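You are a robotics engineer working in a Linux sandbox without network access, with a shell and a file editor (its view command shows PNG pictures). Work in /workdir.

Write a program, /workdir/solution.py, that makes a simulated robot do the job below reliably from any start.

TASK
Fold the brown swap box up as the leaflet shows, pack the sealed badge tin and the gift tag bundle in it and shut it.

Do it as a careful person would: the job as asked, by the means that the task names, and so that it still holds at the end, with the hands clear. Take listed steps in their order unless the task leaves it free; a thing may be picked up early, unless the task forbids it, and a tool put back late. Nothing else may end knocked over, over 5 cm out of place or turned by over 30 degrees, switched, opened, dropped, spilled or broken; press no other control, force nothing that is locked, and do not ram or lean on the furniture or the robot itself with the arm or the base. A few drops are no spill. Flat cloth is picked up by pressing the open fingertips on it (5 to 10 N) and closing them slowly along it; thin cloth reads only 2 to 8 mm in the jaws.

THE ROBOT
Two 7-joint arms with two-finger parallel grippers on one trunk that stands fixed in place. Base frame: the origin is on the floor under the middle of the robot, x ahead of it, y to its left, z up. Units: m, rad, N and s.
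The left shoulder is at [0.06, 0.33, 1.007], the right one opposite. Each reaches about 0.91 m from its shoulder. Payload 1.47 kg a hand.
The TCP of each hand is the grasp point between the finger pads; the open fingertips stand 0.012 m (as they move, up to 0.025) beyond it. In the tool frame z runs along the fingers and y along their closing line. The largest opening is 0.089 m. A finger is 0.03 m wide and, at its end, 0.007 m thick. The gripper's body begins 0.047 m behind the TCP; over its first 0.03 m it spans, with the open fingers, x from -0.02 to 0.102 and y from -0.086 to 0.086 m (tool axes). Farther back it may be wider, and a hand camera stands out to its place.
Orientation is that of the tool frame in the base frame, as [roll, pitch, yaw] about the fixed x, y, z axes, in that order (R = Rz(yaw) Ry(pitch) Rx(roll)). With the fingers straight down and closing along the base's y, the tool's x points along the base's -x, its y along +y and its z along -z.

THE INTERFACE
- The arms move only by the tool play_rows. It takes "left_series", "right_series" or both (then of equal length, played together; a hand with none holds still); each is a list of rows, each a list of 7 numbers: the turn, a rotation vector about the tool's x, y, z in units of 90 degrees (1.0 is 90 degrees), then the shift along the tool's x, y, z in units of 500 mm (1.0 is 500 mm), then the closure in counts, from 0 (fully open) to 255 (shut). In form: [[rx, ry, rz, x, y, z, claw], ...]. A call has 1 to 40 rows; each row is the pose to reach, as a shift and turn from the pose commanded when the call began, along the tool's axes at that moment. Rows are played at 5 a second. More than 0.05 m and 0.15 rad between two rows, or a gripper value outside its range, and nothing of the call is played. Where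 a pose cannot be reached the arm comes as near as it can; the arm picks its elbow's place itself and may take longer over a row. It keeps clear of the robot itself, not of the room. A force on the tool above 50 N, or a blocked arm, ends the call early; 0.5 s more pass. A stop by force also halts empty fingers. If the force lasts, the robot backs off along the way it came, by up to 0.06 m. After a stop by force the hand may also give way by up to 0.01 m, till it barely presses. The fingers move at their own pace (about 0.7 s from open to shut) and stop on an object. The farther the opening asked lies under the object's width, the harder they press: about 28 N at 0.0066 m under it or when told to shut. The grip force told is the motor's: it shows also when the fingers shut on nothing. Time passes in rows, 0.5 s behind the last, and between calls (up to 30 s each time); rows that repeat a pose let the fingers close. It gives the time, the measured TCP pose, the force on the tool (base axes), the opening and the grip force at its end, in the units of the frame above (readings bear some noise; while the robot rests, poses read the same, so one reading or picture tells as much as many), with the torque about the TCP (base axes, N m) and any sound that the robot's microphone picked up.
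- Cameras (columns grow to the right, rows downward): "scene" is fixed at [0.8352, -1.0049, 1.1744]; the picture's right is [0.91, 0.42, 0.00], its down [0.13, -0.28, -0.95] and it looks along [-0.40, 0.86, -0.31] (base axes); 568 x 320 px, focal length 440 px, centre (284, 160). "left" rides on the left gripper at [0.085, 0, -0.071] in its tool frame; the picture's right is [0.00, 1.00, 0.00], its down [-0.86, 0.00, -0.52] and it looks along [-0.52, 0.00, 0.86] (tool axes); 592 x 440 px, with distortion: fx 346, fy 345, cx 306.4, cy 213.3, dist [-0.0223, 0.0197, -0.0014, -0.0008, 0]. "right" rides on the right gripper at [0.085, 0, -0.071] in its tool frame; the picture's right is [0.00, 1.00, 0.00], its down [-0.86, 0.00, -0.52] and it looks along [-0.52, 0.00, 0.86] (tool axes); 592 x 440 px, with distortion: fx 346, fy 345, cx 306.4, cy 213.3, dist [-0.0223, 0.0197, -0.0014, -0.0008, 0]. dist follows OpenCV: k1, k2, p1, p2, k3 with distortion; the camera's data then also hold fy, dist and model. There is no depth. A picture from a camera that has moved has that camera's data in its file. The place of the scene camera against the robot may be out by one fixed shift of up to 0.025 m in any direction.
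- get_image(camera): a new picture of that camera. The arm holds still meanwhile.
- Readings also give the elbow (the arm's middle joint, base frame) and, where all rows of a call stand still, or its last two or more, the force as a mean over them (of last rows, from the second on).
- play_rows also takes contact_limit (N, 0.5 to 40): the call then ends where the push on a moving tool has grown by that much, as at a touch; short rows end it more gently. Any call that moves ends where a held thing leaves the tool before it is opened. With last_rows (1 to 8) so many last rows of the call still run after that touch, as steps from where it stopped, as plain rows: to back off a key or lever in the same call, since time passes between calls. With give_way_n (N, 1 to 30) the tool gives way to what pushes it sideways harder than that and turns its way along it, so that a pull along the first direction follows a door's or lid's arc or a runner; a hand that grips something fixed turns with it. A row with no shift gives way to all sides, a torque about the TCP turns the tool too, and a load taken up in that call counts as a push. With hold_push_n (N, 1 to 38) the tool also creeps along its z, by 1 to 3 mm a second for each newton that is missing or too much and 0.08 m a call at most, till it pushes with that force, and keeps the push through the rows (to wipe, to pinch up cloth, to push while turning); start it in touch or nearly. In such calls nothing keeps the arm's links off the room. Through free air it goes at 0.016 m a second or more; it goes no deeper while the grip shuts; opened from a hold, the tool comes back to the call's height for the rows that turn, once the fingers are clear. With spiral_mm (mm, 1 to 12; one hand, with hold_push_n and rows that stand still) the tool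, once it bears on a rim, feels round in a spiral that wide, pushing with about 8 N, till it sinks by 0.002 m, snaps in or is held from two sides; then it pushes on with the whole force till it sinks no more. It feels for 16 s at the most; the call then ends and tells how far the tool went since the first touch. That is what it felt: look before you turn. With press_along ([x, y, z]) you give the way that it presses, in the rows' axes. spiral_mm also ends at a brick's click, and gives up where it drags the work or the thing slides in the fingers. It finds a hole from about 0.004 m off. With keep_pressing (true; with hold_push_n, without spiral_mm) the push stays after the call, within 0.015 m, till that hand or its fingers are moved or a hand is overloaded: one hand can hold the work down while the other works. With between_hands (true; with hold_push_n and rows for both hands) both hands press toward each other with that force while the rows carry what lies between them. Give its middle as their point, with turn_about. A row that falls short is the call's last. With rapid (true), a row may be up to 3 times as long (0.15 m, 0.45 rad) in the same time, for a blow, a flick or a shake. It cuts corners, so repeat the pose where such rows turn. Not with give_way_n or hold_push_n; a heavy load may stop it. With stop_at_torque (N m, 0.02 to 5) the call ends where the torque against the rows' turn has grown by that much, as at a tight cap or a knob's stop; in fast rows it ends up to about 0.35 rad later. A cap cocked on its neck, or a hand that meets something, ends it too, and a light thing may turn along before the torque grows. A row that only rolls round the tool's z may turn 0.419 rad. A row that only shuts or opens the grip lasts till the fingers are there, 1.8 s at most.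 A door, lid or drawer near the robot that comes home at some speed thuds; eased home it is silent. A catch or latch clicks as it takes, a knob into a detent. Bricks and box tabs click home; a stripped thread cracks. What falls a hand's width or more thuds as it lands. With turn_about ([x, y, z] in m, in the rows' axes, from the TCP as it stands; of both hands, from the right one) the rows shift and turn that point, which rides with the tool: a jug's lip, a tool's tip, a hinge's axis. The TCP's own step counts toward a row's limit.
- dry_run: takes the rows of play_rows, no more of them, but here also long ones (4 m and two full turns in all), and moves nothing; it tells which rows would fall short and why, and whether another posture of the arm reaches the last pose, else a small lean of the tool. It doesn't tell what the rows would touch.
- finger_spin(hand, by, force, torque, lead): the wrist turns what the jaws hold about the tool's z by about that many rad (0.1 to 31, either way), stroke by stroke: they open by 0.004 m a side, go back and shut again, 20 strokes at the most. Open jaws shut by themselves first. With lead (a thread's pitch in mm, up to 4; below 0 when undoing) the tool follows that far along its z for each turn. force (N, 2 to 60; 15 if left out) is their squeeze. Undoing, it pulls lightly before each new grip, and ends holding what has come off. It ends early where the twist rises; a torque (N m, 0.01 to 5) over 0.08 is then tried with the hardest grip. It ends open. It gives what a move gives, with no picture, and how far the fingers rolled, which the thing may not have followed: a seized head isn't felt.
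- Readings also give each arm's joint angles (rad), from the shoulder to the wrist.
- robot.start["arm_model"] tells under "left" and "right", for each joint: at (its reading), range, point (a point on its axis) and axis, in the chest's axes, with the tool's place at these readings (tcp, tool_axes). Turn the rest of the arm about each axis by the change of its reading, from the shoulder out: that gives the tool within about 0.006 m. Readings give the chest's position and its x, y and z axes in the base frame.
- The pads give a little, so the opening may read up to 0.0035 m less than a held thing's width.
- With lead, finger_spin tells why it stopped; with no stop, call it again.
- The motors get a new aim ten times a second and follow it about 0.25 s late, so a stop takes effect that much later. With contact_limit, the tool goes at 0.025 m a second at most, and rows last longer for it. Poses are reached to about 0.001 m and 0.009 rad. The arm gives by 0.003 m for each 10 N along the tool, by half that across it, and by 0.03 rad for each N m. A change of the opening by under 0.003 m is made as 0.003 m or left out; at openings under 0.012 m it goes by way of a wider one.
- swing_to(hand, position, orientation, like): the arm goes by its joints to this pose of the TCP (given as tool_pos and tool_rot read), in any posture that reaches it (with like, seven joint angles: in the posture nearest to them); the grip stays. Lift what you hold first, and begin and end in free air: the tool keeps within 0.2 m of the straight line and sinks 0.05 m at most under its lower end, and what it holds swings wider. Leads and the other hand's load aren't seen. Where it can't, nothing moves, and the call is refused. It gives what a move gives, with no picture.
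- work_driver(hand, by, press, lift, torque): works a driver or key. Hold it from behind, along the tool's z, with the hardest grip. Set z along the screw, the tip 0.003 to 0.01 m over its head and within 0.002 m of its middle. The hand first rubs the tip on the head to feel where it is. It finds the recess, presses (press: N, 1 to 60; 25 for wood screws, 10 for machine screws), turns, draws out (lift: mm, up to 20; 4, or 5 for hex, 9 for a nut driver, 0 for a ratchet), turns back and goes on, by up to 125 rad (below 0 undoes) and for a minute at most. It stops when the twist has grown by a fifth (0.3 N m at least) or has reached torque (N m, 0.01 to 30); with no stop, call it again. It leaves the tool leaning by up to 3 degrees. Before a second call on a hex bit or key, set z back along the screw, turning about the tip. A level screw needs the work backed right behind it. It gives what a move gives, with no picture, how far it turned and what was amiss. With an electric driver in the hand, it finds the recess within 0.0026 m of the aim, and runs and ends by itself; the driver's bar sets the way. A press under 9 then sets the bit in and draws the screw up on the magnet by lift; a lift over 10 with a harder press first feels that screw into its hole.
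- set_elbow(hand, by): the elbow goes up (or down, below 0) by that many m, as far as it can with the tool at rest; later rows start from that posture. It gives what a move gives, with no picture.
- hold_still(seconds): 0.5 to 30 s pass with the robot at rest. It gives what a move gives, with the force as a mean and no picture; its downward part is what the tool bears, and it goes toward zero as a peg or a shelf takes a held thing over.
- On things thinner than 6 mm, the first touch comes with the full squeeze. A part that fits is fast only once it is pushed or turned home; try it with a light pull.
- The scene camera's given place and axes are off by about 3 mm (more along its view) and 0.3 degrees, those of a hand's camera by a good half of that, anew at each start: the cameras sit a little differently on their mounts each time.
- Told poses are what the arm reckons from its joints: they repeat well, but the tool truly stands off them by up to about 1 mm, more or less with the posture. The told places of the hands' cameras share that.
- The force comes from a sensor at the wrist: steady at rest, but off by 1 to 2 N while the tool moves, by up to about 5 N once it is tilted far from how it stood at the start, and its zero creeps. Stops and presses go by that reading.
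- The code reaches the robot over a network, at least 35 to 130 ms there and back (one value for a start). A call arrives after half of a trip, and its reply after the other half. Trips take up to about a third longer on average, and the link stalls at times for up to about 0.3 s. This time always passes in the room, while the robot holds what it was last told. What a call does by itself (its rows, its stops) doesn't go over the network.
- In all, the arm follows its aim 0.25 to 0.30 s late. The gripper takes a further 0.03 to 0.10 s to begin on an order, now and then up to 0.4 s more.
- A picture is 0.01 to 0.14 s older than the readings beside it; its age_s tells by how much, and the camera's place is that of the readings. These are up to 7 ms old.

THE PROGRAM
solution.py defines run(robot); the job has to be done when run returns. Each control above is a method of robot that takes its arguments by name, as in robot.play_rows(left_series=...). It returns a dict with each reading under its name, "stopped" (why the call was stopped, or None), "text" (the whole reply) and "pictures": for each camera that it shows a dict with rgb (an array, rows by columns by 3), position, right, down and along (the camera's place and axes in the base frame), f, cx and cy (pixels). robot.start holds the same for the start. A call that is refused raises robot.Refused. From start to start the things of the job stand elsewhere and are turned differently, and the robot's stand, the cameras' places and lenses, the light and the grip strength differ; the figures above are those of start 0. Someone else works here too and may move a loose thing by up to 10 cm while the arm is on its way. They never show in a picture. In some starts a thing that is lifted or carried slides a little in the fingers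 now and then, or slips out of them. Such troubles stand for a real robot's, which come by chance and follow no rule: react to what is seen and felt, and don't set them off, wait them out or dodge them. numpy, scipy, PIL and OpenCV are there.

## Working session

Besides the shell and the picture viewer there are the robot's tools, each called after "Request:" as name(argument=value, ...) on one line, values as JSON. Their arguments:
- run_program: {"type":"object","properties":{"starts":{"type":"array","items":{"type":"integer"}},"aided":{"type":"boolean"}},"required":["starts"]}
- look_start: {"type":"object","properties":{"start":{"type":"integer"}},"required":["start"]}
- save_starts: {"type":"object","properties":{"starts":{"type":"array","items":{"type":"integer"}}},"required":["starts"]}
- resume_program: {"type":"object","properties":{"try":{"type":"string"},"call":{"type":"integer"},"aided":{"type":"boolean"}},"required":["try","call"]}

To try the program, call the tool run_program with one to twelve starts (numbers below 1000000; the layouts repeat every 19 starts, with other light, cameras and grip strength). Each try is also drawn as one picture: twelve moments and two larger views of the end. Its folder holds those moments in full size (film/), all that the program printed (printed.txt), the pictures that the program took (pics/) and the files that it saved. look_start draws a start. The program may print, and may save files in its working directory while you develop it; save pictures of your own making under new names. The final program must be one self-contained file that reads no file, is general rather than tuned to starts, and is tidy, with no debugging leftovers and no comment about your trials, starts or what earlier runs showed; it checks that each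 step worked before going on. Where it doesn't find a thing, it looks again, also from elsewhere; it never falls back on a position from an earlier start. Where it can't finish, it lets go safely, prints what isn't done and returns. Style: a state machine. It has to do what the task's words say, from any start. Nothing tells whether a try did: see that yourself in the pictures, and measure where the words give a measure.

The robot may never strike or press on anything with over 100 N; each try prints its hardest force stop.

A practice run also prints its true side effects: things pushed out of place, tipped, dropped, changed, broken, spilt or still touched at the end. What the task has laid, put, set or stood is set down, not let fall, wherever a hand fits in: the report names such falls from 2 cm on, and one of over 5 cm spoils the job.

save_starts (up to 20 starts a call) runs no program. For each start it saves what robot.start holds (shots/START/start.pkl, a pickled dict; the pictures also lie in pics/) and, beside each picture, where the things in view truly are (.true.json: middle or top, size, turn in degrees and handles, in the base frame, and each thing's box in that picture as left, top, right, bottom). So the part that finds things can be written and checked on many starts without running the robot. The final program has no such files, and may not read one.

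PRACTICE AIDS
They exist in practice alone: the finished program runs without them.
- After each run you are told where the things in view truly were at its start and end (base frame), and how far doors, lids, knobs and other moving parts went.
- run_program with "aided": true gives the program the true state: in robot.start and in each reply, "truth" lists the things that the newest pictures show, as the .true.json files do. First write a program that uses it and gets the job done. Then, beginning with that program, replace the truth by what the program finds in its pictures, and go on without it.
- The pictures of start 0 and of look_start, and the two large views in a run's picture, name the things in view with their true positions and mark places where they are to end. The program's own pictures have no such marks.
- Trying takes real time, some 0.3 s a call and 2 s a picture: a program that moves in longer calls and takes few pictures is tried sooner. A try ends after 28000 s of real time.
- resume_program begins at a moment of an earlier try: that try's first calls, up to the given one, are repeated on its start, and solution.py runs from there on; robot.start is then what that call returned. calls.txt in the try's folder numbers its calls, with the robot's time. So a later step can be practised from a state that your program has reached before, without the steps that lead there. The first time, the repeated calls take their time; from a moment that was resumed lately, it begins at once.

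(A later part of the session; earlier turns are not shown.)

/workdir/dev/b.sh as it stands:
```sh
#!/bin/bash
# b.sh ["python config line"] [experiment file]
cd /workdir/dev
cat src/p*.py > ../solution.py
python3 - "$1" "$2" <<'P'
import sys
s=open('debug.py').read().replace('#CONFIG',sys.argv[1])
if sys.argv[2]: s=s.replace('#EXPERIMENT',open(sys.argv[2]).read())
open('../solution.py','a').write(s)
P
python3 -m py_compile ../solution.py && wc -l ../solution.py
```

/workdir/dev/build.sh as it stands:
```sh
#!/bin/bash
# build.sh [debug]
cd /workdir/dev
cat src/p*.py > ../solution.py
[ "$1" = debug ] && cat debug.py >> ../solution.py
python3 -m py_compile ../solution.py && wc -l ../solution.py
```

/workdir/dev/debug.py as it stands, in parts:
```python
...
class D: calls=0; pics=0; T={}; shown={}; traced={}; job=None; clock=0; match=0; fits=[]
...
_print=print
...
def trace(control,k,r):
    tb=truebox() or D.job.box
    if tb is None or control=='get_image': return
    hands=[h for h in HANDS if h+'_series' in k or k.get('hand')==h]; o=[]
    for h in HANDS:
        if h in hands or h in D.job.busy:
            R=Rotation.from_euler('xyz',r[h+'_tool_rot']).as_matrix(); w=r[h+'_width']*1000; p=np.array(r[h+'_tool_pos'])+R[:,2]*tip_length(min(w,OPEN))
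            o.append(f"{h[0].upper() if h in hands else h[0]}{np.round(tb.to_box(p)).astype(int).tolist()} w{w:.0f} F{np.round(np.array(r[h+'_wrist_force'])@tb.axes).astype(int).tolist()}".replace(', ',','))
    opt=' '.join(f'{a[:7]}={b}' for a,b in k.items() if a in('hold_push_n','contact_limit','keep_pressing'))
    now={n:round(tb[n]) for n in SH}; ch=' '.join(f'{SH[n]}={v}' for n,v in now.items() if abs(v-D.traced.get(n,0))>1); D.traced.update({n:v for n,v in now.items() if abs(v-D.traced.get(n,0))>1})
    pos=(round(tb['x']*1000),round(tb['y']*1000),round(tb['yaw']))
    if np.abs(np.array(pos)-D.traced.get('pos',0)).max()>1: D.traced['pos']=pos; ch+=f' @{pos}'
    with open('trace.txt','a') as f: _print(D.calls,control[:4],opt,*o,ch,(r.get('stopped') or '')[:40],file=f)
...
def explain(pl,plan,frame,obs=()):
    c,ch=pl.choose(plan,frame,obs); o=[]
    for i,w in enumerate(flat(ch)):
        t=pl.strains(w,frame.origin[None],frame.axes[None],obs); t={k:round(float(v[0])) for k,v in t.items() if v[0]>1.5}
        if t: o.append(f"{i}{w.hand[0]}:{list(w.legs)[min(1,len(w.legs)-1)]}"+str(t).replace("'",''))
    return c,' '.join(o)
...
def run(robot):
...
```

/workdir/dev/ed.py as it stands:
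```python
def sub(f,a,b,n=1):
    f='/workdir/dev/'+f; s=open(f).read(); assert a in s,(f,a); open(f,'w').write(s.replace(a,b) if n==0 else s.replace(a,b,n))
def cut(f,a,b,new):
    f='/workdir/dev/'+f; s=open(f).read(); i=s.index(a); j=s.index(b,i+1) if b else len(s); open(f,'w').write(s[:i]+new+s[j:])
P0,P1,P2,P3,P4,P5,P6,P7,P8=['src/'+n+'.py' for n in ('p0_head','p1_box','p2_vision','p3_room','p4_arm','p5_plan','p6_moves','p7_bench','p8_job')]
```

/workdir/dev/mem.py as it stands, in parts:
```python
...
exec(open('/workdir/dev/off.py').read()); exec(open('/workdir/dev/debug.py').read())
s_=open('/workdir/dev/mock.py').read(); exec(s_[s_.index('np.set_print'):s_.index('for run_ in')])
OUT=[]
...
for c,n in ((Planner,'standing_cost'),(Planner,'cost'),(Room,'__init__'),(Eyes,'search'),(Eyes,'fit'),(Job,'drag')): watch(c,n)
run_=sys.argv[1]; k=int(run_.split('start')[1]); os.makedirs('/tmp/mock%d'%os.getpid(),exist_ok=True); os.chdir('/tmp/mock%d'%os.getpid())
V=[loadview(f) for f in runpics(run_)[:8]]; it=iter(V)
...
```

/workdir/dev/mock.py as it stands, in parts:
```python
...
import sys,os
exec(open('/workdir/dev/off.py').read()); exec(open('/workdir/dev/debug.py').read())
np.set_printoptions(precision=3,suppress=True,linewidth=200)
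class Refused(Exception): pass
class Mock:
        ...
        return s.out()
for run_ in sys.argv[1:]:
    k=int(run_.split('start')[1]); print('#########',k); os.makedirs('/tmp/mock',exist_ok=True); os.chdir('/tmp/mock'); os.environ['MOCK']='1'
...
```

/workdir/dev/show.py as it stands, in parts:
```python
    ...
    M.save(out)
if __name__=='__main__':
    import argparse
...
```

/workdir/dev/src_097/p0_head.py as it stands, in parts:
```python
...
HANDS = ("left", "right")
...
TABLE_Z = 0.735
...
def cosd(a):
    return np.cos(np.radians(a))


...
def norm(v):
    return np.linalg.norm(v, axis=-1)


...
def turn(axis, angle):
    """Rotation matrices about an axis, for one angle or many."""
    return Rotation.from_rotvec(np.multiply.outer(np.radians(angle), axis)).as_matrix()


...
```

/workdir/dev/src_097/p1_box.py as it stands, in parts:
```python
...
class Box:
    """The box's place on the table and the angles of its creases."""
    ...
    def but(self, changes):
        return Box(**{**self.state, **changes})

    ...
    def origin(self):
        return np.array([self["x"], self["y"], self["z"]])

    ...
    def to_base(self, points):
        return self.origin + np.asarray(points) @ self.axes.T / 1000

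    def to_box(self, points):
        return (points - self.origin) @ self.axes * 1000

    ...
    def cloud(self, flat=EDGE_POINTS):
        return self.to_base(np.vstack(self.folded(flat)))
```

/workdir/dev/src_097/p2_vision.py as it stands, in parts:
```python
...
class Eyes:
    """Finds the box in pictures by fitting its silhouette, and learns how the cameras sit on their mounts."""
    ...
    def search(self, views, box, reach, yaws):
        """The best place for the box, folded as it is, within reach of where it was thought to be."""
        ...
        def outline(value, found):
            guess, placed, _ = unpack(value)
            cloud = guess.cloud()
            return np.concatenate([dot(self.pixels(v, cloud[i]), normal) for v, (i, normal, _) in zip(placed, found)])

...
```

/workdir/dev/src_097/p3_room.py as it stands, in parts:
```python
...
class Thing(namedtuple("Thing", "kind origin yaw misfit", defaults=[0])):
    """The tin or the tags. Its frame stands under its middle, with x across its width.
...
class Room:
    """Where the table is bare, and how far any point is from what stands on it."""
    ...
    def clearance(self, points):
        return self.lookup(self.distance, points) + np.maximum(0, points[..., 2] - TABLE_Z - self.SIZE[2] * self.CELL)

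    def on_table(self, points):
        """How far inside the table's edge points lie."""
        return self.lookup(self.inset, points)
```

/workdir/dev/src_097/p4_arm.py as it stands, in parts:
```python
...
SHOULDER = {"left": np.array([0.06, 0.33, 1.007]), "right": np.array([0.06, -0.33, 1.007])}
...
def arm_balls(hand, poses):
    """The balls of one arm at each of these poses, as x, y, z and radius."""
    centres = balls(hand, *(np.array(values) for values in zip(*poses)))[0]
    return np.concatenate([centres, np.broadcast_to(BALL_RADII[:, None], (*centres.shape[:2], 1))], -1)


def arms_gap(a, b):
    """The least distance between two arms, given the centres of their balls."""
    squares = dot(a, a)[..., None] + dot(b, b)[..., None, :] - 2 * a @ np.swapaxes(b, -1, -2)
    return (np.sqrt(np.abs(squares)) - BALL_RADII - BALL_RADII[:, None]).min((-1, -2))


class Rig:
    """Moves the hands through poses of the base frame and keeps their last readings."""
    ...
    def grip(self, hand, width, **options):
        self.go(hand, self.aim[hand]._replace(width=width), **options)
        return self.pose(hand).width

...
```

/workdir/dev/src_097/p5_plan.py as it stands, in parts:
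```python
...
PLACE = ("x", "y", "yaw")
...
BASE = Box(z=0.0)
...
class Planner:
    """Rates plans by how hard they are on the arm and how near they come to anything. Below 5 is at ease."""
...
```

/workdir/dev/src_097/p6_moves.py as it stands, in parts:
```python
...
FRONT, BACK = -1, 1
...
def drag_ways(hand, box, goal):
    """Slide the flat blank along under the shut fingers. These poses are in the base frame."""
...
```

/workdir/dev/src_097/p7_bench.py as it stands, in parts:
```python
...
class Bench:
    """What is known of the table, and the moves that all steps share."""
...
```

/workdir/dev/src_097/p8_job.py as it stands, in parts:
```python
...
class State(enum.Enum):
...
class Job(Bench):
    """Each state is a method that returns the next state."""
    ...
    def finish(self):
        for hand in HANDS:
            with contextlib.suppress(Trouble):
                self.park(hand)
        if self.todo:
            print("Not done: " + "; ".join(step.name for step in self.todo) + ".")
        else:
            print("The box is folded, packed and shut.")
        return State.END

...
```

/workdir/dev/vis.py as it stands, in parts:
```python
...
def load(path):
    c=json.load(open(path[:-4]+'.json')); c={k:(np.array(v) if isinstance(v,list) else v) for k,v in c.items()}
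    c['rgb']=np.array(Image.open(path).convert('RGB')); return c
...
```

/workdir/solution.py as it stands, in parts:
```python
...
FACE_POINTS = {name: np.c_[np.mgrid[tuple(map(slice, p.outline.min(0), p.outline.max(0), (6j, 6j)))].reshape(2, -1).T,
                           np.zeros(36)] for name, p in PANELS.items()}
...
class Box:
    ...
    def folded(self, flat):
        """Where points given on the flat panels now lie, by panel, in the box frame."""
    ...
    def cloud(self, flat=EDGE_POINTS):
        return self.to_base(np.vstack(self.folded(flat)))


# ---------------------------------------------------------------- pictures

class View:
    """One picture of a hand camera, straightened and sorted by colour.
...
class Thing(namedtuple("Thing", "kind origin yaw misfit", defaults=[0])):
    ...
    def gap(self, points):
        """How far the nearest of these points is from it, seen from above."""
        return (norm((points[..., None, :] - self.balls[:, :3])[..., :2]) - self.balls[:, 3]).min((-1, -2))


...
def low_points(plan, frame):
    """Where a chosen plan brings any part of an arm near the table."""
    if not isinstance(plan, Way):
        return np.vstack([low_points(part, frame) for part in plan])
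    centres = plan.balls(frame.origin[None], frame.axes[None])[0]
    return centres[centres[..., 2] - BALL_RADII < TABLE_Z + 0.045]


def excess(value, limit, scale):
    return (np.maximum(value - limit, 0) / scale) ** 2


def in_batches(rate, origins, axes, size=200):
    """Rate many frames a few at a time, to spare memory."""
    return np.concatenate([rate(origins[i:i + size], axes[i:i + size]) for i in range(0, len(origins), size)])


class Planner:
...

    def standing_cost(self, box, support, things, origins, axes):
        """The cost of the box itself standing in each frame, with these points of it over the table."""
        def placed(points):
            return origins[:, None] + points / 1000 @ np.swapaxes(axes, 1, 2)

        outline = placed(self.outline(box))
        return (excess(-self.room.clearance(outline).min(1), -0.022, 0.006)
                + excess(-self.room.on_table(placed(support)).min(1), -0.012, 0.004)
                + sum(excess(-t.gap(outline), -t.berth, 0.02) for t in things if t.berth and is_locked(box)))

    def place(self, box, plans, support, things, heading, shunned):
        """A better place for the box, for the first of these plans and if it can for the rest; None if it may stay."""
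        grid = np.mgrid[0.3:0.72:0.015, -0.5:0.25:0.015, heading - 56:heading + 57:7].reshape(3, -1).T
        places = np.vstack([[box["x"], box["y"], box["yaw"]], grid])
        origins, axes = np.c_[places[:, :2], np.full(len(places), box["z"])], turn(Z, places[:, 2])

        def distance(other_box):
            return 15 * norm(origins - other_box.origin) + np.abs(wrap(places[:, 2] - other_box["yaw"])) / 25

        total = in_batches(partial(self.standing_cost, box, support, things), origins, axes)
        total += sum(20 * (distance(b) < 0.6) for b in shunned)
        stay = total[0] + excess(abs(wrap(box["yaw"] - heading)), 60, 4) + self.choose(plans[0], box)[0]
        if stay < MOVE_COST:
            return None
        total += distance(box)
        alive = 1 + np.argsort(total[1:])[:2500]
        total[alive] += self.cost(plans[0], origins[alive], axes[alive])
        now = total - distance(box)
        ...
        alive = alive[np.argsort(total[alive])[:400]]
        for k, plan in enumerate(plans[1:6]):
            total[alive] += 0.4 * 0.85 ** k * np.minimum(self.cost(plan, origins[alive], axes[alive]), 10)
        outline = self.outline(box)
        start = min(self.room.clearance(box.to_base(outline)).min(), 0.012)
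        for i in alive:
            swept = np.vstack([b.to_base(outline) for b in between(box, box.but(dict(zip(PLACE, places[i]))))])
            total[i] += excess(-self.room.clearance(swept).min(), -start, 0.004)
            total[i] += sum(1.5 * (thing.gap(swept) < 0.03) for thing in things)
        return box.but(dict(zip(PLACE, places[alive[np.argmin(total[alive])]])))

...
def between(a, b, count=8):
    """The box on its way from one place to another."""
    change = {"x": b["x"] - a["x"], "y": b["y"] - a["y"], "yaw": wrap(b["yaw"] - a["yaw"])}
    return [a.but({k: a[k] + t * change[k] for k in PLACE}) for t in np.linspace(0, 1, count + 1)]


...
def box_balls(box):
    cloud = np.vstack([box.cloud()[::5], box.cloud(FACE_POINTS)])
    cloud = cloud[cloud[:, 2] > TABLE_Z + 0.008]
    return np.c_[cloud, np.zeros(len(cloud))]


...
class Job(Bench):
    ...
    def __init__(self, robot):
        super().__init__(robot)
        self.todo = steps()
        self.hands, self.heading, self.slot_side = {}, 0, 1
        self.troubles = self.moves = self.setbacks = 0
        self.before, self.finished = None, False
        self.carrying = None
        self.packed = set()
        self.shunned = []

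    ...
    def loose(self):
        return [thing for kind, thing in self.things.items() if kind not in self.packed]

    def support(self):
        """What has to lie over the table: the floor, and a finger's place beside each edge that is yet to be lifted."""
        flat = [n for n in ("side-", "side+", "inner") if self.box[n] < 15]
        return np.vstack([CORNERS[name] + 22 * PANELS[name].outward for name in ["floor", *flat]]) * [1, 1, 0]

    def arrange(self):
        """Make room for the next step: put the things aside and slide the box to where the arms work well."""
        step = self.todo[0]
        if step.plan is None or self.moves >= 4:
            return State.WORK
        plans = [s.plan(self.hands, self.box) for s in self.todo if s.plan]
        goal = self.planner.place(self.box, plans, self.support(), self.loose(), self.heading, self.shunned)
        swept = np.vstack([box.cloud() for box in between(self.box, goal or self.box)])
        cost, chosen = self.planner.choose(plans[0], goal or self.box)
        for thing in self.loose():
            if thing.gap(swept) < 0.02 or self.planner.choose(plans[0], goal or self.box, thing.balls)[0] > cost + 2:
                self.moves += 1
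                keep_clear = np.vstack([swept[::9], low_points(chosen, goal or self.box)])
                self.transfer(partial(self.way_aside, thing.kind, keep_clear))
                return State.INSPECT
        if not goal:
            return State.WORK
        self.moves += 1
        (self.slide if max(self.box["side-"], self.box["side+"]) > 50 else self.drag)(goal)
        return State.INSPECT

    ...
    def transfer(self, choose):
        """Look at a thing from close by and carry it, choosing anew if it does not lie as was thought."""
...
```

```bash
cd /workdir/dev; cat > mock3.py <<'EOF'
# planner on random layouts: mock3.py SEED...
import sys,os
exec(open('/workdir/dev/off.py').read()); exec(open('/workdir/dev/debug.py').read())
s_=open('/workdir/dev/mock.py').read(); exec(s_[s_.index('np.set_print'):s_.index('for run_ in')])
ROOMS={'095_start42':(0.28,-0.121,-45),'095_start28':(0.28,-0.121,-45),'095_start35':(0.28,-0.221,-45),'095_start25':(0.354,-0.099,0),
       '095_start36':(0.319,0.077,0),'095_start40':(0.389,0.007,0),'090_start49':(0.319,0.007,0),'085_start43':(0.389,0.077,0),'085_start41':(0.354,0.042,0)}
OUT=[]
def log(*a): OUT.append(' '.join(map(str,a)))
def print(*a,**k):
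    if 'file' not in k: OUT.append('PRINT '+' '.join(map(str,a)))
def trace(*a): pass
def dump(*a): pass
class V: index=0; call=0; hand='left'
Rig.view=lambda self,hand: V; Bench.measure=lambda *a: None; Eyes.agreement=lambda *a: 1; Bench.pinch=lambda self,h,*a: self.rig.grip(h,0)
Job.sight=lambda self,h,t,z: t._replace(origin=np.r_[t.origin[:2],z]); Job.spot_things=lambda *a: set()
def layout(seed):
    g=np.random.default_rng(seed); name=list(ROOMS)[seed%len(ROOMS)]; tx,ty,a=ROOMS[name]
    room=Room.__new__(Room); room.__dict__.update({k:(v.astype(float) if v.ndim==3 else v) for k,v in pickle.load(open(f'/workdir/runs/{name}/room.pkl','rb')).items()})
    at=lambda x,y: np.array([tx,ty,TABLE_Z])+turn(Z,a)@[x,y,0]
    reach=lambda p: min(norm((p-s)[:2]) for s in SHOULDER.values())
    while True:
        o=at(g.uniform(0.15,0.3),g.uniform(-0.13,0.1)); box=Box(o[0],o[1],g.uniform(-180,180))
        if room.clearance(box.to_base(Planner.outline(box))).min()>0.008 and room.on_table(box.cloud()).min()>-0.04 and reach(o)<0.72: break
    T={}
    for kind,xs,ys in (('tin',(0.3,0.58),(-0.17,0.26)),('tags',(0.07,0.32),(0.09,0.31))):
        for _ in range(5000):
            p=at(g.uniform(*xs),g.uniform(*ys)); t=Thing(kind,p,g.uniform(-180,180))
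            if room.clearance(p[None]+0.03*Z)[0]>0.06 and room.on_table(p[None])[0]>0.045 and reach(p)<0.865 and norm(box.to_box(p)[:2])>165 and all(norm(p-u.origin)>0.12 for u in T.values()): break
        else: return layout(seed+900)
        T[kind]=t
    return name,room,box,T
if __name__=='__main__':
  os.makedirs('/tmp/mock%d'%os.getpid(),exist_ok=True); os.chdir('/tmp/mock%d'%os.getpid())
  for seed in map(int,sys.argv[1:]):
    name,room,box,T=layout(seed); m=Mock(int(name.split('start')[1])%19); OUT.clear(); D.calls=0; D.now={}
    aim=pickle.load(open(f'/workdir/runs/{name}/job_14.pkl','rb'))['aim']
    for h in HANDS: m.r[h+'_tool_pos']=aim[h][0]; m.r[h+'_tool_rot']=Rotation.from_matrix(aim[h][1]).as_euler('xyz')
    m.start=m.r; job=D.job=Job(m); D.first=len(job.todo); job.planner=Planner(room); job.box=box; job.things=dict(T)
    job.heading=0 if cosd(box['yaw'])>0 else 180; job.hands=dict(zip((BACK,FRONT),HANDS[::-1] if job.heading else HANDS))
    if hasattr(job,'take_sides'): job.take_sides()
    job.survey=lambda: State.ARRANGE; t=time.process_time()
    try: job.run()
    except Exception: OUT.append('PRINT CRASH '+traceback.format_exc())
    bad=[]; last=''
    for o in OUT:
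        if o.startswith('== ') and 't=' in o: last=o[3:o.find('t=')].strip()
        c=re.search(r'cost (\d+)',o)
        if o.startswith('PRINT') and 'packed and shut' not in o or c and 'via' not in o and int(c[1])>int(os.environ.get('LIM',20)): bad.append(f'   {last[:20]}: {o.strip()[:170]}')
    open(f'/tmp/m3_{seed}.txt','w').write('\n'.join(OUT))
    _print(f"#{seed} {name[4:]} box({box['x']:.2f},{box['y']:.2f},{box['yaw']:.0f}) tin{T['tin'].origin[:2].round(2)} tags{T['tags'].origin[:2].round(2)}",'DONE' if not job.todo else 'FAIL',
           'moves',sum('slide (' in o or 'drag (' in o for o in OUT),'transfers',sum(o.strip()=='done' or o.strip().startswith('done ') for o in OUT),'cpu',round(time.process_time()-t))
    for b in bad[:5]: _print(b)
    sys.stdout.flush()
EOF
export OPENBLAS_NUM_THREADS=1; (python3 mock3.py $(seq 0 2 34) > /tmp/m3a.txt 2>&1 & python3 mock3.py $(seq 1 2 35) > /tmp/m3b.txt 2>&1; wait); cat /tmp/m3a.txt /tmp/m3b.txt | cut -c1-200
```

```text
Traceback (most recent call last):
  File "/workdir/dev/mock3.py", line 36, in <module>
    aim=pickle.load(open(f'/workdir/runs/{name}/job_14.pkl','rb'))['aim']
                    ~~~~^^^^^^^^^^^^^^^^^^^^^^^^^^^^^^^^^^^^^^^^^
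FileNotFoundError: [Errno 2] No such file or directory: '/workdir/runs/095_start42/job_14.pkl'
Traceback (most recent call last):
  File "/workdir/dev/mock3.py", line 36, in <module>
    aim=pickle.load(open(f'/workdir/runs/{name}/job_14.pkl','rb'))['aim']
                    ~~~~^^^^^^^^^^^^^^^^^^^^^^^^^^^^^^^^^^^^^^^^^
FileNotFoundError: [Errno 2] No such file or directory: '/workdir/runs/095_start28/job_14.pkl'
```

```bash
cd /workdir/dev; ls mock3.py; cmp <(cat src/p*.py) ../solution.py && echo "solution = src"; python3 - <<'EOF'
s=open('mock3.py').read()
s=s.replace("open(f'/workdir/runs/{name}/job_14.pkl','rb')","open(min(glob.glob(f'/workdir/runs/{name}/job_*.pkl'),key=lambda f:int(f.split('_')[-1][:-4])),'rb')")
open('mock3.py','w').write(s)
EOF
export OPENBLAS_NUM_THREADS=1; (python3 mock3.py 0 2 4 > /tmp/m3a.txt 2>&1 & python3 mock3.py 1 3 5 > /tmp/m3b.txt 2>&1; wait); cat /tmp/m3a.txt /tmp/m3b.txt | cut -c1-200
```

```text
mock3.py
solution = src
#0 start42 box(0.43,-0.19,149) tin[ 0.67 -0.23] tags[ 0.62 -0.05] DONE moves 5 transfers 5 cpu 136
#2 start35 box(0.46,-0.40,-126) tin[ 0.66 -0.44] tags[ 0.66 -0.17] DONE moves 7 transfers 5 cpu 164
#4 start36 box(0.61,0.06,171) tin[0.77 0.18] tags[0.53 0.23] DONE moves 2 transfers 4 cpu 81
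#1 start28 box(0.45,-0.37,-28) tin[ 0.66 -0.49] tags[ 0.49 -0.17] DONE moves 2 transfers 3 cpu 63
#3 start25 box(0.59,-0.21,-24) tin[ 0.79 -0.2 ] tags[0.45 0.08] DONE moves 3 transfers 3 cpu 86
#5 start40 box(0.67,-0.03,-3) tin[0.83 0.05] tags[0.67 0.18] DONE moves 1 transfers 5 cpu 54
   fold the left side u: transfer tin right tilt 0 cost 29.4 [0.435 0.1  ] 390 -> [ 0.735 -0.35 ] 30 (1s)  |
```

```bash
cd /workdir/dev; export OPENBLAS_NUM_THREADS=1; (python3 mock3.py $(seq 6 2 70) > /tmp/m3a.txt 2>&1 & python3 mock3.py $(seq 7 2 71) > /tmp/m3b.txt 2>&1; wait); echo finished
```

```text
Still running in the background as job /tmp/bash_jobs.1000/92600c4af36d (pid 3882).
```

```bash
cat /tmp/m3a.txt /tmp/m3b.txt > /tmp/m3.txt; grep -c DONE /tmp/m3.txt; grep -c FAIL /tmp/m3.txt; python3 - <<'EOF'
L=open('/tmp/m3.txt').read().split('#')[1:]
for b in L:
    ls=b.strip().split('\n')
    if len(ls)>1 or 'FAIL' in b:
        print('#'+ls[0][:120]); 
        for l in ls[1:4]: print(l[:170])
EOF
```

```text
64
2
#46 start28 box(0.40,-0.40,-82) tin[ 0.64 -0.43] tags[ 0.52 -0.22] FAIL moves 0 transfers 4 cpu 50
   : transfer tin right tilt 0 cost 22.3 [ 0.644 -0.434] 210 -> [ 0.735 -0.5  ] 210 (0s)  |
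   : transfer tags right tilt 0 cost 46.2 [ 0.522 -0.219] 264 -> [ 0.41  -0.575] 0 (0s)  |
   : transfer tags right tilt 0 cost 42.7 [ 0.41  -0.575] 0 -> [ 0.41  -0.575] 0 (0s)  |
#70 start43 box(0.66,0.10,-83) tin[0.71 0.26] tags[0.58 0.28] DONE moves 3 transfers 4 cpu 91
   : transfer tags right tilt 45 cost 21.9 [0.579 0.282] 276 -> [ 0.735 -0.275] 240 (0s)  |
#7 start43 box(0.61,0.02,-80) tin[0.76 0.1 ] tags[0.69 0.31] DONE moves 3 transfers 5 cpu 110
   fold the left side u: transfer tin right tilt 0 cost 32.4 [0.435 0.175] 330 -> [ 0.735 -0.175] 330 (1s)  |
#23 start40 box(0.61,-0.03,-54) tin[0.8  0.07] tags[0.62 0.26] DONE moves 3 transfers 5 cpu 112
   fold the left side u: transfer tin right tilt 0 cost 29.4 [0.435 0.1  ] 390 -> [ 0.735 -0.225] 30 (1s)  |
#27 start42 box(0.39,-0.41,-56) tin[ 0.56 -0.43] tags[ 0.48 -0.05] DONE moves 2 transfers 5 cpu 82
   : transfer tags right tilt 0 cost 56.5 [ 0.481 -0.05 ] -74 -> [ 0.585 -0.475] 330 (0s)  |
#29 start35 box(0.45,-0.27,160) tin[ 0.59 -0.47] tags[ 0.68 -0.19] DONE moves 9 transfers 5 cpu 195
   fold the left side u: transfer tin right tilt 0 cost 31.9 [ 0.586 -0.467] -7 -> [ 0.61  -0.175] 0 (1s)  |
#41 start40 box(0.62,0.02,-58) tin[0.78 0.02] tags[0.6  0.27] DONE moves 3 transfers 5 cpu 105
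   : transfer tags left tilt 30 cost 24.5 [0.605 0.268] -118 -> [ 0.635 -0.25 ] 210 (0s) 0l:down{wrist: 2} |
   : transfer tags right tilt 0 cost 23.9 [ 0.635 -0.25 ] 210 -> [ 0.735 -0.35 ] 210 (0s)  |
#43 start43 box(0.65,0.01,-29) tin[0.77 0.14] tags[0.57 0.29] FAIL moves 0 transfers 5 cpu 50
   fold the left side u: transfer tags left tilt 30 cost 50.8 [0.572 0.289] -137 -> [ 0.685 -0.2  ] 240 (0s)  |
   fold the left side u: transfer tags right tilt 0 cost 44.0 [ 0.685 -0.2  ] 240 -> [ 0.685 -0.2  ] 240 (0s)  |
   fold the left side u: transfer tags right tilt 0 cost 44.0 [ 0.685 -0.2  ] 240 -> [ 0.685 -0.2  ] 240 (0s)  |
#55 start28 box(0.52,-0.24,-156) tin[ 0.57 -0.45] tags[ 0.45 -0.06] DONE moves 4 transfers 4 cpu 117
   : transfer tags right tilt 0 cost 30.8 [ 0.454 -0.061] -151 -> [ 0.36  -0.575] 210 (0s)  |
```

```bash
for s in 46 43; do echo "--- $s"; grep -v "via\|sight\|done" /tmp/m3_$s.txt | cut -c1-190 | head -14; done; echo; echo "--- 23"; grep "transfer\|drag\|slide (\|== " /tmp/m3_23.txt | cut -c1-150 | head -9; cd /workdir/dev; cat > mv3.py <<'EOF'
import sys; A=sys.argv[1:]; sys.argv=sys.argv[:1]; __name__='x'
exec(open('/workdir/dev/mock3.py').read())
ims=[]
for seed in map(int,A):
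    name,room,box,T=layout(seed); S=380
    g=np.stack(np.meshgrid(np.arange(0.1,1.1,1/S),np.arange(-0.95,0.65,1/S),indexing='ij'),-1); P=np.concatenate([g,np.full((*g.shape[:2],1),TABLE_Z+0.02)],-1)
    on,c=room.on_table(P),room.clearance(P)
    im=np.where((on>0)[...,None],200,70)*np.ones(3); im[(on>0.07)&(c>0.075)]=(200,235,200); im[c<0]=(20,20,20); im=im.astype(np.uint8)
    px=lambda p:(int((p[1]+0.95)*S),int((p[0]-0.1)*S))
    for p in box.cloud(): cv2.circle(im,px(p),1,(150,90,30),-1)
    for k,t in T.items(): cv2.circle(im,px(t.origin),10,(30,60,220) if k=='tin' else (220,30,30),-1)
    for s in SHOULDER.values(): cv2.circle(im,px(s),int(0.7*S),(0,150,150),1)
    ims.append(im[::-1,::-1])
Image.fromarray(np.hstack(ims)).save('/workdir/pics/s.png')
EOF
python3 mv3.py 46 43
```

```text
--- 46
  transfer tin right tilt 0 cost 22.3 [ 0.644 -0.434] 210 -> [ 0.735 -0.5  ] 210 (0s)  | 
  transfer tags right tilt 0 cost 46.2 [ 0.522 -0.219] 264 -> [ 0.41  -0.575] 0 (0s)  | 
  transfer tags right tilt 0 cost 42.7 [ 0.41  -0.575] 0 -> [ 0.41  -0.575] 0 (0s)  | 
  transfer tags right tilt 0 cost 42.7 [ 0.41  -0.575] 0 -> [ 0.41  -0.575] 0 (0s)  | 
== fold the left side up  t=117
    cost 4532 1l:touch{reach: 4530, arms: 2}
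PRINT Trying to fold the left side up: there is no room for this move
== recover 
== fold the left side up  t=123
    cost 4532 1l:touch{reach: 4530, arms: 2}
PRINT Trying to fold the left side up: there is no room for this move
== recover 
== fold the left side up  t=129
    cost 4532 1l:touch{reach: 4530, arms: 2}
--- 43
  transfer tin left tilt 15 cost 6.3 [0.773 0.144] -57 -> [0.46 0.2 ] 330 (0s)  | 
== fold the left side up  t=33
    edge 
  transfer tin right tilt 0 cost 12.9 [0.46 0.2 ] 420 -> [ 0.71 -0.25] 60 (1s)  | 
  transfer tags left tilt 30 cost 50.8 [0.572 0.289] -137 -> [ 0.685 -0.2  ] 240 (0s)  | 
  transfer tags right tilt 0 cost 44.0 [ 0.685 -0.2  ] 240 -> [ 0.685 -0.2  ] 240 (0s)  | 
  transfer tags right tilt 0 cost 44.0 [ 0.685 -0.2  ] 240 -> [ 0.685 -0.2  ] 240 (0s)  | 
== fold the right side up  t=209
    cost 2884 0l:down{reach: 4} 1r:touch{reach: 2878, arms: 2}
PRINT Trying to fold the right side up: there is no room for this move
== recover 
== fold the right side up  t=215
    cost 2884 0l:down{reach: 4} 1r:touch{reach: 2878, arms: 2}
PRINT Trying to fold the right side up: there is no room for this move

--- 23
  transfer tin left tilt 30 cost 11.7 [0.798 0.069] 216 -> [0.435 0.1  ] 180 (0s)  | 
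  transfer tags right tilt 58 cost 17.6 [0.615 0.26 ] 7 -> [ 0.685 -0.3  ] 0 (0s) 0r:down{reach: 3} | 
  drag (0.610,-0.027,-54) -> (0.615,-0.035,-7)
== fold the left side up  t=99
  transfer tin right tilt 0 cost 29.4 [0.435 0.1  ] 390 -> [ 0.735 -0.225] 30 (1s)  | 
  slide (0.615,-0.035,-7) -> (0.555,0.130,-7)
== fold the right side up  t=208
== fold the front ears in  t=267
== fold the back ears in  t=321
```

View /workdir/pics/s.png

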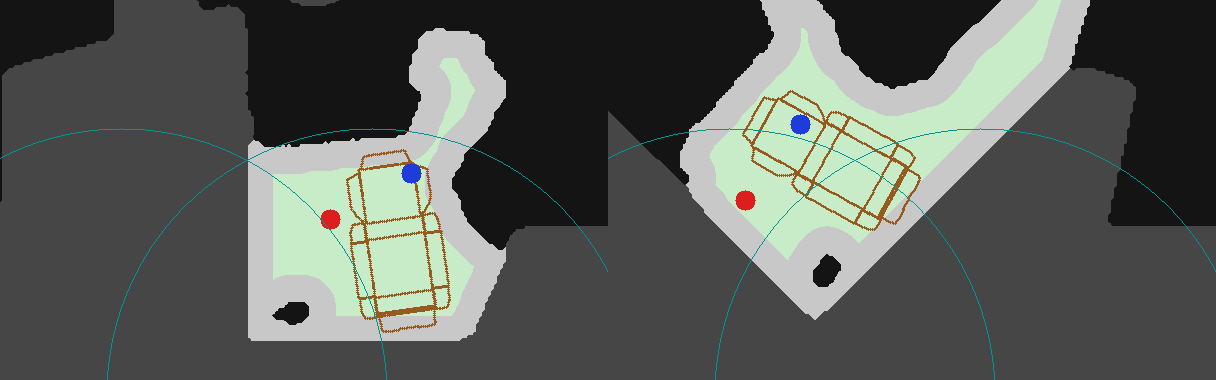

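```bash
cd /workdir/dev; cat > /tmp/e.py <<'EOF'
exec(open('/workdir/dev/ed.py').read())
sub(P1,'''        return self.to_base(np.vstack(self.folded(flat)))
''','''        return self.to_base(np.vstack(self.folded(flat)))

    def surface(self):
        """Points spread over the card's edges and faces."""
        return np.vstack([self.cloud()[::5], self.cloud(FACE_POINTS)])
''')
sub(P6,'''    cloud = np.vstack([box.cloud()[::5], box.cloud(FACE_POINTS)])
''','''    cloud = box.surface()
''')
sub(P5,'''def in_batches(''','''def crowding(things, points):
    return sum(excess(-thing.gap(points), -0.03, 0.01) for thing in things)


def in_batches(''')
sub(P5,'''    def standing_cost(self, box, support, things, origins, axes):
''','''    def standing_cost(self, box, support, things, pinned, origins, axes):
''')
sub(P5,'''        return (excess(-self.room.clearance(outline).min(1), -0.022, 0.006)
''','''        return (excess(-self.room.clearance(outline).min(1), -0.022, 0.006) + crowding(pinned, outline)
''')
sub(P5,'''    def place(self, box, plans, support, things, heading, shunned):
        """A better place for the box, for the first of these plans and if it can for the rest; None if it may stay."""
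''','''    def place(self, box, plans, support, heading, shunned, things, pinned):
        """A better place for the box, for the first of these plans and if it can for the rest; None if it may stay.

        things can be put out of the box's way, but for those that are pinned.
        """
''')
sub(P5,'partial(self.standing_cost, box, support, things)','partial(self.standing_cost, box, support, things, pinned)')
sub(P5,'''            total[i] += sum(1.5 * (thing.gap(swept) < 0.03) for thing in things)
''','''            total[i] += sum(1.5 * (thing.gap(swept) < 0.03) for thing in things) + crowding(pinned, swept)
''')
cut(P8,'    def arrange(self):','        if not goal:','''    def hindrances(self, plan, goal):
        """The things in the way of the box or of the hands; for each, how to choose its transfer, if one helps."""
        swept = np.vstack([box.surface() for box in between(self.box, goal)])
        cost, chosen = self.planner.choose(plan, goal)
        for thing in self.loose():
            if thing.gap(swept) < 0.02 or self.planner.choose(plan, goal, thing.balls)[0] > cost + 2:
                choose = partial(self.way_aside, thing.kind, np.vstack([swept, low_points(chosen, goal)]))
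                spot = choose().goal
                yield thing, choose if spot.gap(swept) > 0.02 and norm(spot.origin - thing.origin) > 0.02 else None

    def arrange(self):
        """Make room for the next step: put the things aside and slide the box to where the arms work well."""
        if self.todo[0].plan is None or self.moves >= 6 + self.troubles:
            return State.WORK
        plans, pinned = [s.plan(self.hands, self.box) for s in self.todo if s.plan], []
        for _ in range(2):
            goal = self.planner.place(self.box, plans, self.support(), self.heading, self.shunned, self.loose(), pinned)
            for thing, choose in self.hindrances(plans[0], goal or self.box):
                if choose:
                    self.moves += 1
                    self.transfer(choose)
                    return State.INSPECT
                pinned.append(thing)
            if not pinned:
                break
''')
EOF
python3 /tmp/e.py; ./b.sh "" >/dev/null; ./build.sh; awk 'length>120' ../solution.py; export OPENBLAS_NUM_THREADS=1; (python3 mock3.py 46 27 41 55 > /tmp/m3a.txt 2>&1 & python3 mock3.py 43 29 23 > /tmp/m3b.txt 2>&1; wait); cat /tmp/m3a.txt /tmp/m3b.txt | cut -c1-170
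```

```text
2348 ../solution.py
#46 start28 box(0.40,-0.40,-82) tin[ 0.64 -0.43] tags[ 0.52 -0.22] DONE moves 2 transfers 4 cpu 78
   : transfer tin right tilt 0 cost 28.5 [ 0.644 -0.434] 210 -> [ 0.735 -0.5  ] 210 (0s)  |
#27 start42 box(0.39,-0.41,-56) tin[ 0.56 -0.43] tags[ 0.48 -0.05] DONE moves 3 transfers 4 cpu 98
#41 start40 box(0.62,0.02,-58) tin[0.78 0.02] tags[0.6  0.27] DONE moves 4 transfers 5 cpu 106
   : transfer tags left tilt 30 cost 30.3 [0.605 0.268] -118 -> [ 0.635 -0.25 ] 210 (0s) 0l:down{wrist: 2} |
   : transfer tags right tilt 0 cost 23.9 [ 0.635 -0.25 ] 390 -> [ 0.735 -0.35 ] 30 (0s)  |
#55 start28 box(0.52,-0.24,-156) tin[ 0.57 -0.45] tags[ 0.45 -0.06] DONE moves 5 transfers 9 cpu 232
   : transfer tin right tilt 0 cost 49.0 [ 0.285 -0.55 ] 300 -> [ 0.635 -0.075] 300 (0s)  |
   : transfer tin right tilt 0 cost 49.0 [ 0.285 -0.55 ] 300 -> [ 0.635 -0.075] 300 (0s)  |
   : transfer tin right tilt 0 cost 49.0 [ 0.285 -0.55 ] 300 -> [ 0.635 -0.075] 300 (0s)  |
#43 start43 box(0.65,0.01,-29) tin[0.77 0.14] tags[0.57 0.29] DONE moves 3 transfers 5 cpu 105
#29 start35 box(0.45,-0.27,160) tin[ 0.59 -0.47] tags[ 0.68 -0.19] DONE moves 9 transfers 6 cpu 206
   fold the left side u: transfer tin right tilt 0 cost 31.9 [ 0.586 -0.467] 233 -> [ 0.61  -0.175] 240 (1s)  |
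#23 start40 box(0.61,-0.03,-54) tin[0.8  0.07] tags[0.62 0.26] DONE moves 3 transfers 5 cpu 105
   fold the left side u: transfer tin right tilt 0 cost 41.1 [0.435 0.1  ] 330 -> [ 0.735 -0.25 ] 330 (1s)  |
```

```bash
grep "transfer\|drag\|slide (\|== \|PRINT" /tmp/m3_55.txt | cut -c1-140 | head -22; echo; grep "transfer\|drag\|slide (\|== \|PRINT" /tmp/m3_29.txt | cut -c1-140 | head -22
```

```text
  transfer tin right tilt 0 cost 8.8 [ 0.572 -0.448] 157 -> [ 0.285 -0.55 ] 150 (0s)  | 
  transfer tin right tilt 0 cost 49.0 [ 0.285 -0.55 ] 300 -> [ 0.635 -0.075] 300 (0s)  | 
  transfer tin right tilt 0 cost 11.1 [ 0.635 -0.075] 300 -> [ 0.285 -0.55 ] 300 (0s)  | 
  transfer tin right tilt 0 cost 49.0 [ 0.285 -0.55 ] 300 -> [ 0.635 -0.075] 300 (0s)  | 
  transfer tin right tilt 0 cost 11.1 [ 0.635 -0.075] 300 -> [ 0.285 -0.55 ] 300 (0s)  | 
  transfer tin right tilt 0 cost 49.0 [ 0.285 -0.55 ] 300 -> [ 0.635 -0.075] 300 (0s)  | 
== fold the left side up  t=201
  transfer tags right tilt 0 cost 7.6 [ 0.454 -0.061] -151 -> [ 0.285 -0.55 ] 210 (0s)  | 
  slide (0.523,-0.240,-156) -> (0.480,-0.215,173)
== fold the right side up  t=311
== fold the front ears in  t=372
== fold the back ears in  t=421
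== raise the front wall  t=472
== roll the inner wall in  t=532
== press the tabs home  t=607
  slide (0.480,-0.215,173) -> (0.465,-0.110,159)
  slide (0.465,-0.110,159) -> (0.480,-0.125,215)
== raise the back wall  t=668
  slide (0.480,-0.125,215) -> (0.465,-0.110,159)
== fold the left wing  t=752
  slide (0.465,-0.110,159) -> (0.480,-0.110,173)
== fold the right wing  t=833

  drag (0.452,-0.267,160) -> (0.435,-0.305,173)
== fold the left side up  t=34
  transfer tin right tilt 0 cost 31.9 [ 0.586 -0.467] 233 -> [ 0.61  -0.175] 240 (1s)  | 
  slide (0.435,-0.305,173) -> (0.495,-0.290,236)
== fold the right side up  t=146
  slide (0.495,-0.290,236) -> (0.420,-0.305,173)
== fold the front ears in  t=224
== fold the back ears in  t=276
  transfer tin right tilt 0 cost 2.8 [ 0.61  -0.175] 300 -> [ 0.635 -0.375] 300 (1s)  | 
  slide (0.420,-0.305,173) -> (0.405,-0.290,131)
== raise the front wall  t=374
  slide (0.405,-0.290,131) -> (0.450,-0.260,173)
== roll the inner wall in  t=455
== press the tabs home  t=532
  slide (0.450,-0.260,173) -> (0.465,-0.200,166)
  transfer tin right tilt 0 cost 6.0 [ 0.635 -0.375] 600 -> [ 0.36 -0.6 ] 240 (1s)  | 
  slide (0.465,-0.200,166) -> (0.495,-0.215,201)
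== raise the back wall  t=617
  transfer tags right tilt 0 cost 6.7 [ 0.679 -0.19 ] 219 -> [ 0.285 -0.5  ] 210 (0s)  | 
  slide (0.495,-0.215,201) -> (0.525,-0.215,152)
== fold the left wing  t=730
  slide (0.525,-0.215,152) -> (0.570,-0.200,166)
```

```bash
cd /workdir/dev; cat > /tmp/e.py <<'EOF'
exec(open('/workdir/dev/ed.py').read())
cut(P8,'    def arrange(self):','        if not goal:','''    def arrange(self):
        """Make room for the next step: put the things aside and slide the box to where the arms work well."""
        goal, self.clearing_for = self.clearing_for, None
        if self.todo[0].plan is None or self.moves >= 6 + self.troubles:
            return State.WORK
        plans, pinned = [s.plan(self.hands, self.box) for s in self.todo if s.plan], []
        place = partial(self.planner.place, self.box, plans, self.support(), self.heading, self.shunned, self.loose())
        for _ in range(2):
            goal = goal if goal and not pinned else place(pinned)
            for thing, choose in self.hindrances(plans[0], goal or self.box):
                if choose:
                    self.moves += 1
                    self.transfer(choose)
                    self.clearing_for = goal
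                    return State.INSPECT
                pinned.append(thing)
            if not pinned:
                break
''')
sub(P8,'''        self.carrying = None
        self.packed''','''        self.carrying = self.clearing_for = None
        self.packed''')
EOF
python3 /tmp/e.py; ./build.sh; awk 'length>120' ../solution.py; export OPENBLAS_NUM_THREADS=1; export LIM=35; (python3 mock3.py 55 46 $(seq 72 2 150) > /tmp/m3a.txt 2>&1 & python3 mock3.py 43 41 $(seq 73 2 151) > /tmp/m3b.txt 2>&1; wait); echo finished
```

```text
2351 ../solution.py
Still running in the background as job /tmp/bash_jobs.1000/4a007c1b8fc6 (pid 4993).
```

```bash
sleep 575; cat /tmp/m3a.txt /tmp/m3b.txt | grep -c "^#"
```

```text
48
```

```bash
for i in $(seq 56); do pgrep -f mock3.py >/dev/null || break; sleep 10; done; cat /tmp/m3a.txt /tmp/m3b.txt > /tmp/m3.txt; grep -c DONE /tmp/m3.txt; grep -c FAIL /tmp/m3.txt; python3 - <<'EOF'
import re
L=open('/tmp/m3.txt').read().split('#')[1:]
for b in L:
    ls=b.strip().split('\n')
    if len(ls)>1 or 'FAIL' in b or int(re.search(r'transfers (\d+)',b)[1])>6 or int(re.search(r'moves (\d+)',b)[1])>9:
        print('#'+ls[0][:120]); 
        for l in ls[1:3]: print(l[:150])
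EOF
```

```text
83
1
#55 start28 box(0.52,-0.24,-156) tin[ 0.57 -0.45] tags[ 0.45 -0.06] DONE moves 7 transfers 6 cpu 157
   : transfer tin right tilt 0 cost 49.0 [ 0.285 -0.55 ] 300 -> [ 0.635 -0.075] 300 (0s)  |
#122 start40 box(0.66,-0.08,-44) tin[0.75 0.19] tags[0.65 0.11] DONE moves 1 transfers 6 cpu 49
   fold the left side u: transfer tags right tilt 15 cost 50.7 [0.56  0.175] 330 -> [ 0.735 -0.275] 330 (0s)  |
#83 start35 box(0.38,-0.40,-91) tin[ 0.64 -0.52] tags[ 0.58 -0.27] DONE moves 8 transfers 9 cpu 150
#109 start28 box(0.40,-0.40,-79) tin[ 0.62 -0.21] tags[ 0.52 -0.05] FAIL moves 8 transfers 1 cpu 169
   : PRINT Trying to fold the left side up: the hands cannot both reach the blank
   : PRINT Trying to fold the left side up: the hands cannot both reach the blank
#119 start35 box(0.51,-0.40,115) tin[ 0.48 -0.59] tags[ 0.68 -0.27] DONE moves 9 transfers 7 cpu 162
#121 start36 box(0.54,0.04,-103) tin[0.63 0.24] tags[0.54 0.33] DONE moves 3 transfers 4 cpu 61
   fold the left side u: transfer tags left tilt 0 cost 36.3 [0.539 0.325] -89 -> [0.735 0.2  ] 150 (0s)  |
```

```bash
grep "transfer\|drag\|slide (\|== \|PRINT" /tmp/m3_109.txt | cut -c1-140 | head -12; echo;  grep "transfer\|drag\|slide (\|== \|PRINT" /tmp/m3_83.txt | cut -c1-120 | head -14; cd /workdir/dev; cat > /tmp/t.py <<'EOF'
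import sys; sys.argv=sys.argv[:1]; __name__='x'
exec(open('/workdir/dev/mock3.py').read())
name,room,box,T=layout(109); pl=Planner(room)
l=[x for x in open('/tmp/m3_109.txt') if 'drag' in x][0]; g=list(map(float,l.split('(')[2].split(')')[0].split(',')))
goal=box.but(dict(zip(PLACE,g)))
for frac in (8,6,4,2):
  gl=between(box,goal)[frac]; options=[]
  for hand in HANDS:
    rated=sorted([(pl.choose(w,BASE)[0],w) for w in drag_ways(hand,box,gl)],key=lambda r:r[0])[:50]
    options.append([(c,w,arm_balls(hand,w.legs['slide'][::4])[...,:3]) for c,w in rated])
  def terms(pair):
    (ca,a,ba),(cb,b,bb)=pair
    return np.array([ca,cb,excess(-norm(a.spot-b.spot),-260,35),excess(-arms_gap(ba,bb).min(),-0.06,0.008)])
  p=min(itertools.product(*options),key=lambda p:terms(p).sum()); _print(frac,terms(p).round(),p[0][1].spot,p[1][1].spot,explain(pl,p[0][1],BASE))
EOF
python3 /tmp/t.py
```

```text
  transfer tin right tilt 0 cost 25.7 [ 0.623 -0.211] 33 -> [ 0.735 -0.5  ] 30 (0s)  | 
  drag (0.400,-0.402,-79) -> (0.360,-0.470,42)
PRINT Trying to fold the left side up: the hands cannot both reach the blank
== recover 
  drag (0.400,-0.402,-79) -> (0.360,-0.470,42)
PRINT Trying to fold the left side up: the hands cannot both reach the blank
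== recover 
  drag (0.400,-0.402,-79) -> (0.360,-0.470,42)
PRINT Trying to fold the left side up: the hands cannot both reach the blank
== recover 
  drag (0.400,-0.402,-79) -> (0.360,-0.470,42)
PRINT Trying to fold the left side up: the hands cannot both reach the blank

  transfer tin right tilt 0 cost 7.7 [ 0.639 -0.522] 293 -> [ 0.41 -0.6 ] 300 (0s)  | 
  transfer tags right tilt 0 cost 7.6 [ 0.578 -0.268] 191 -> [ 0.56  -0.175] 180 (0s)  | 
  drag (0.382,-0.396,-91) -> (0.495,-0.380,236)
== fold the left side up  t=93
== fold the right side up  t=154
  transfer tin right tilt 0 cost 2.0 [ 0.41 -0.6 ] 630 -> [ 0.31 -0.55] 270 (1s)  | 
  transfer tags right tilt 0 cost 6.9 [ 0.56  -0.175] 360 -> [ 0.685 -0.225] 0 (0s)  | 
  slide (0.495,-0.380,236) -> (0.495,-0.305,194)
== fold the front ears in  t=291
== fold the back ears in  t=342
  transfer tin right tilt 0 cost 11.5 [ 0.31 -0.55] 330 -> [ 0.685 -0.325] 330 (1s)  | 
  slide (0.495,-0.305,194) -> (0.405,-0.290,131)
== raise the front wall  t=444
  slide (0.405,-0.290,131) -> (0.495,-0.185,180)
8 [2713.    3.    6.   47.] [ 0 50] [100 -90] (np.float64(2712.843042114835), '0l:slide{reach: 2709}')
6 [16.  2.  0. 53.] [-100   90] [100 -90] (np.float64(16.072187533579665), '0l:slide{trunk: 15}')
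4 [2. 1. 0. 0.] [-100   90] [100 -90] (np.float64(1.5), '')
2 [2. 1. 0. 0.] [-100    0] [  0 250] (np.float64(1.5), '')
```

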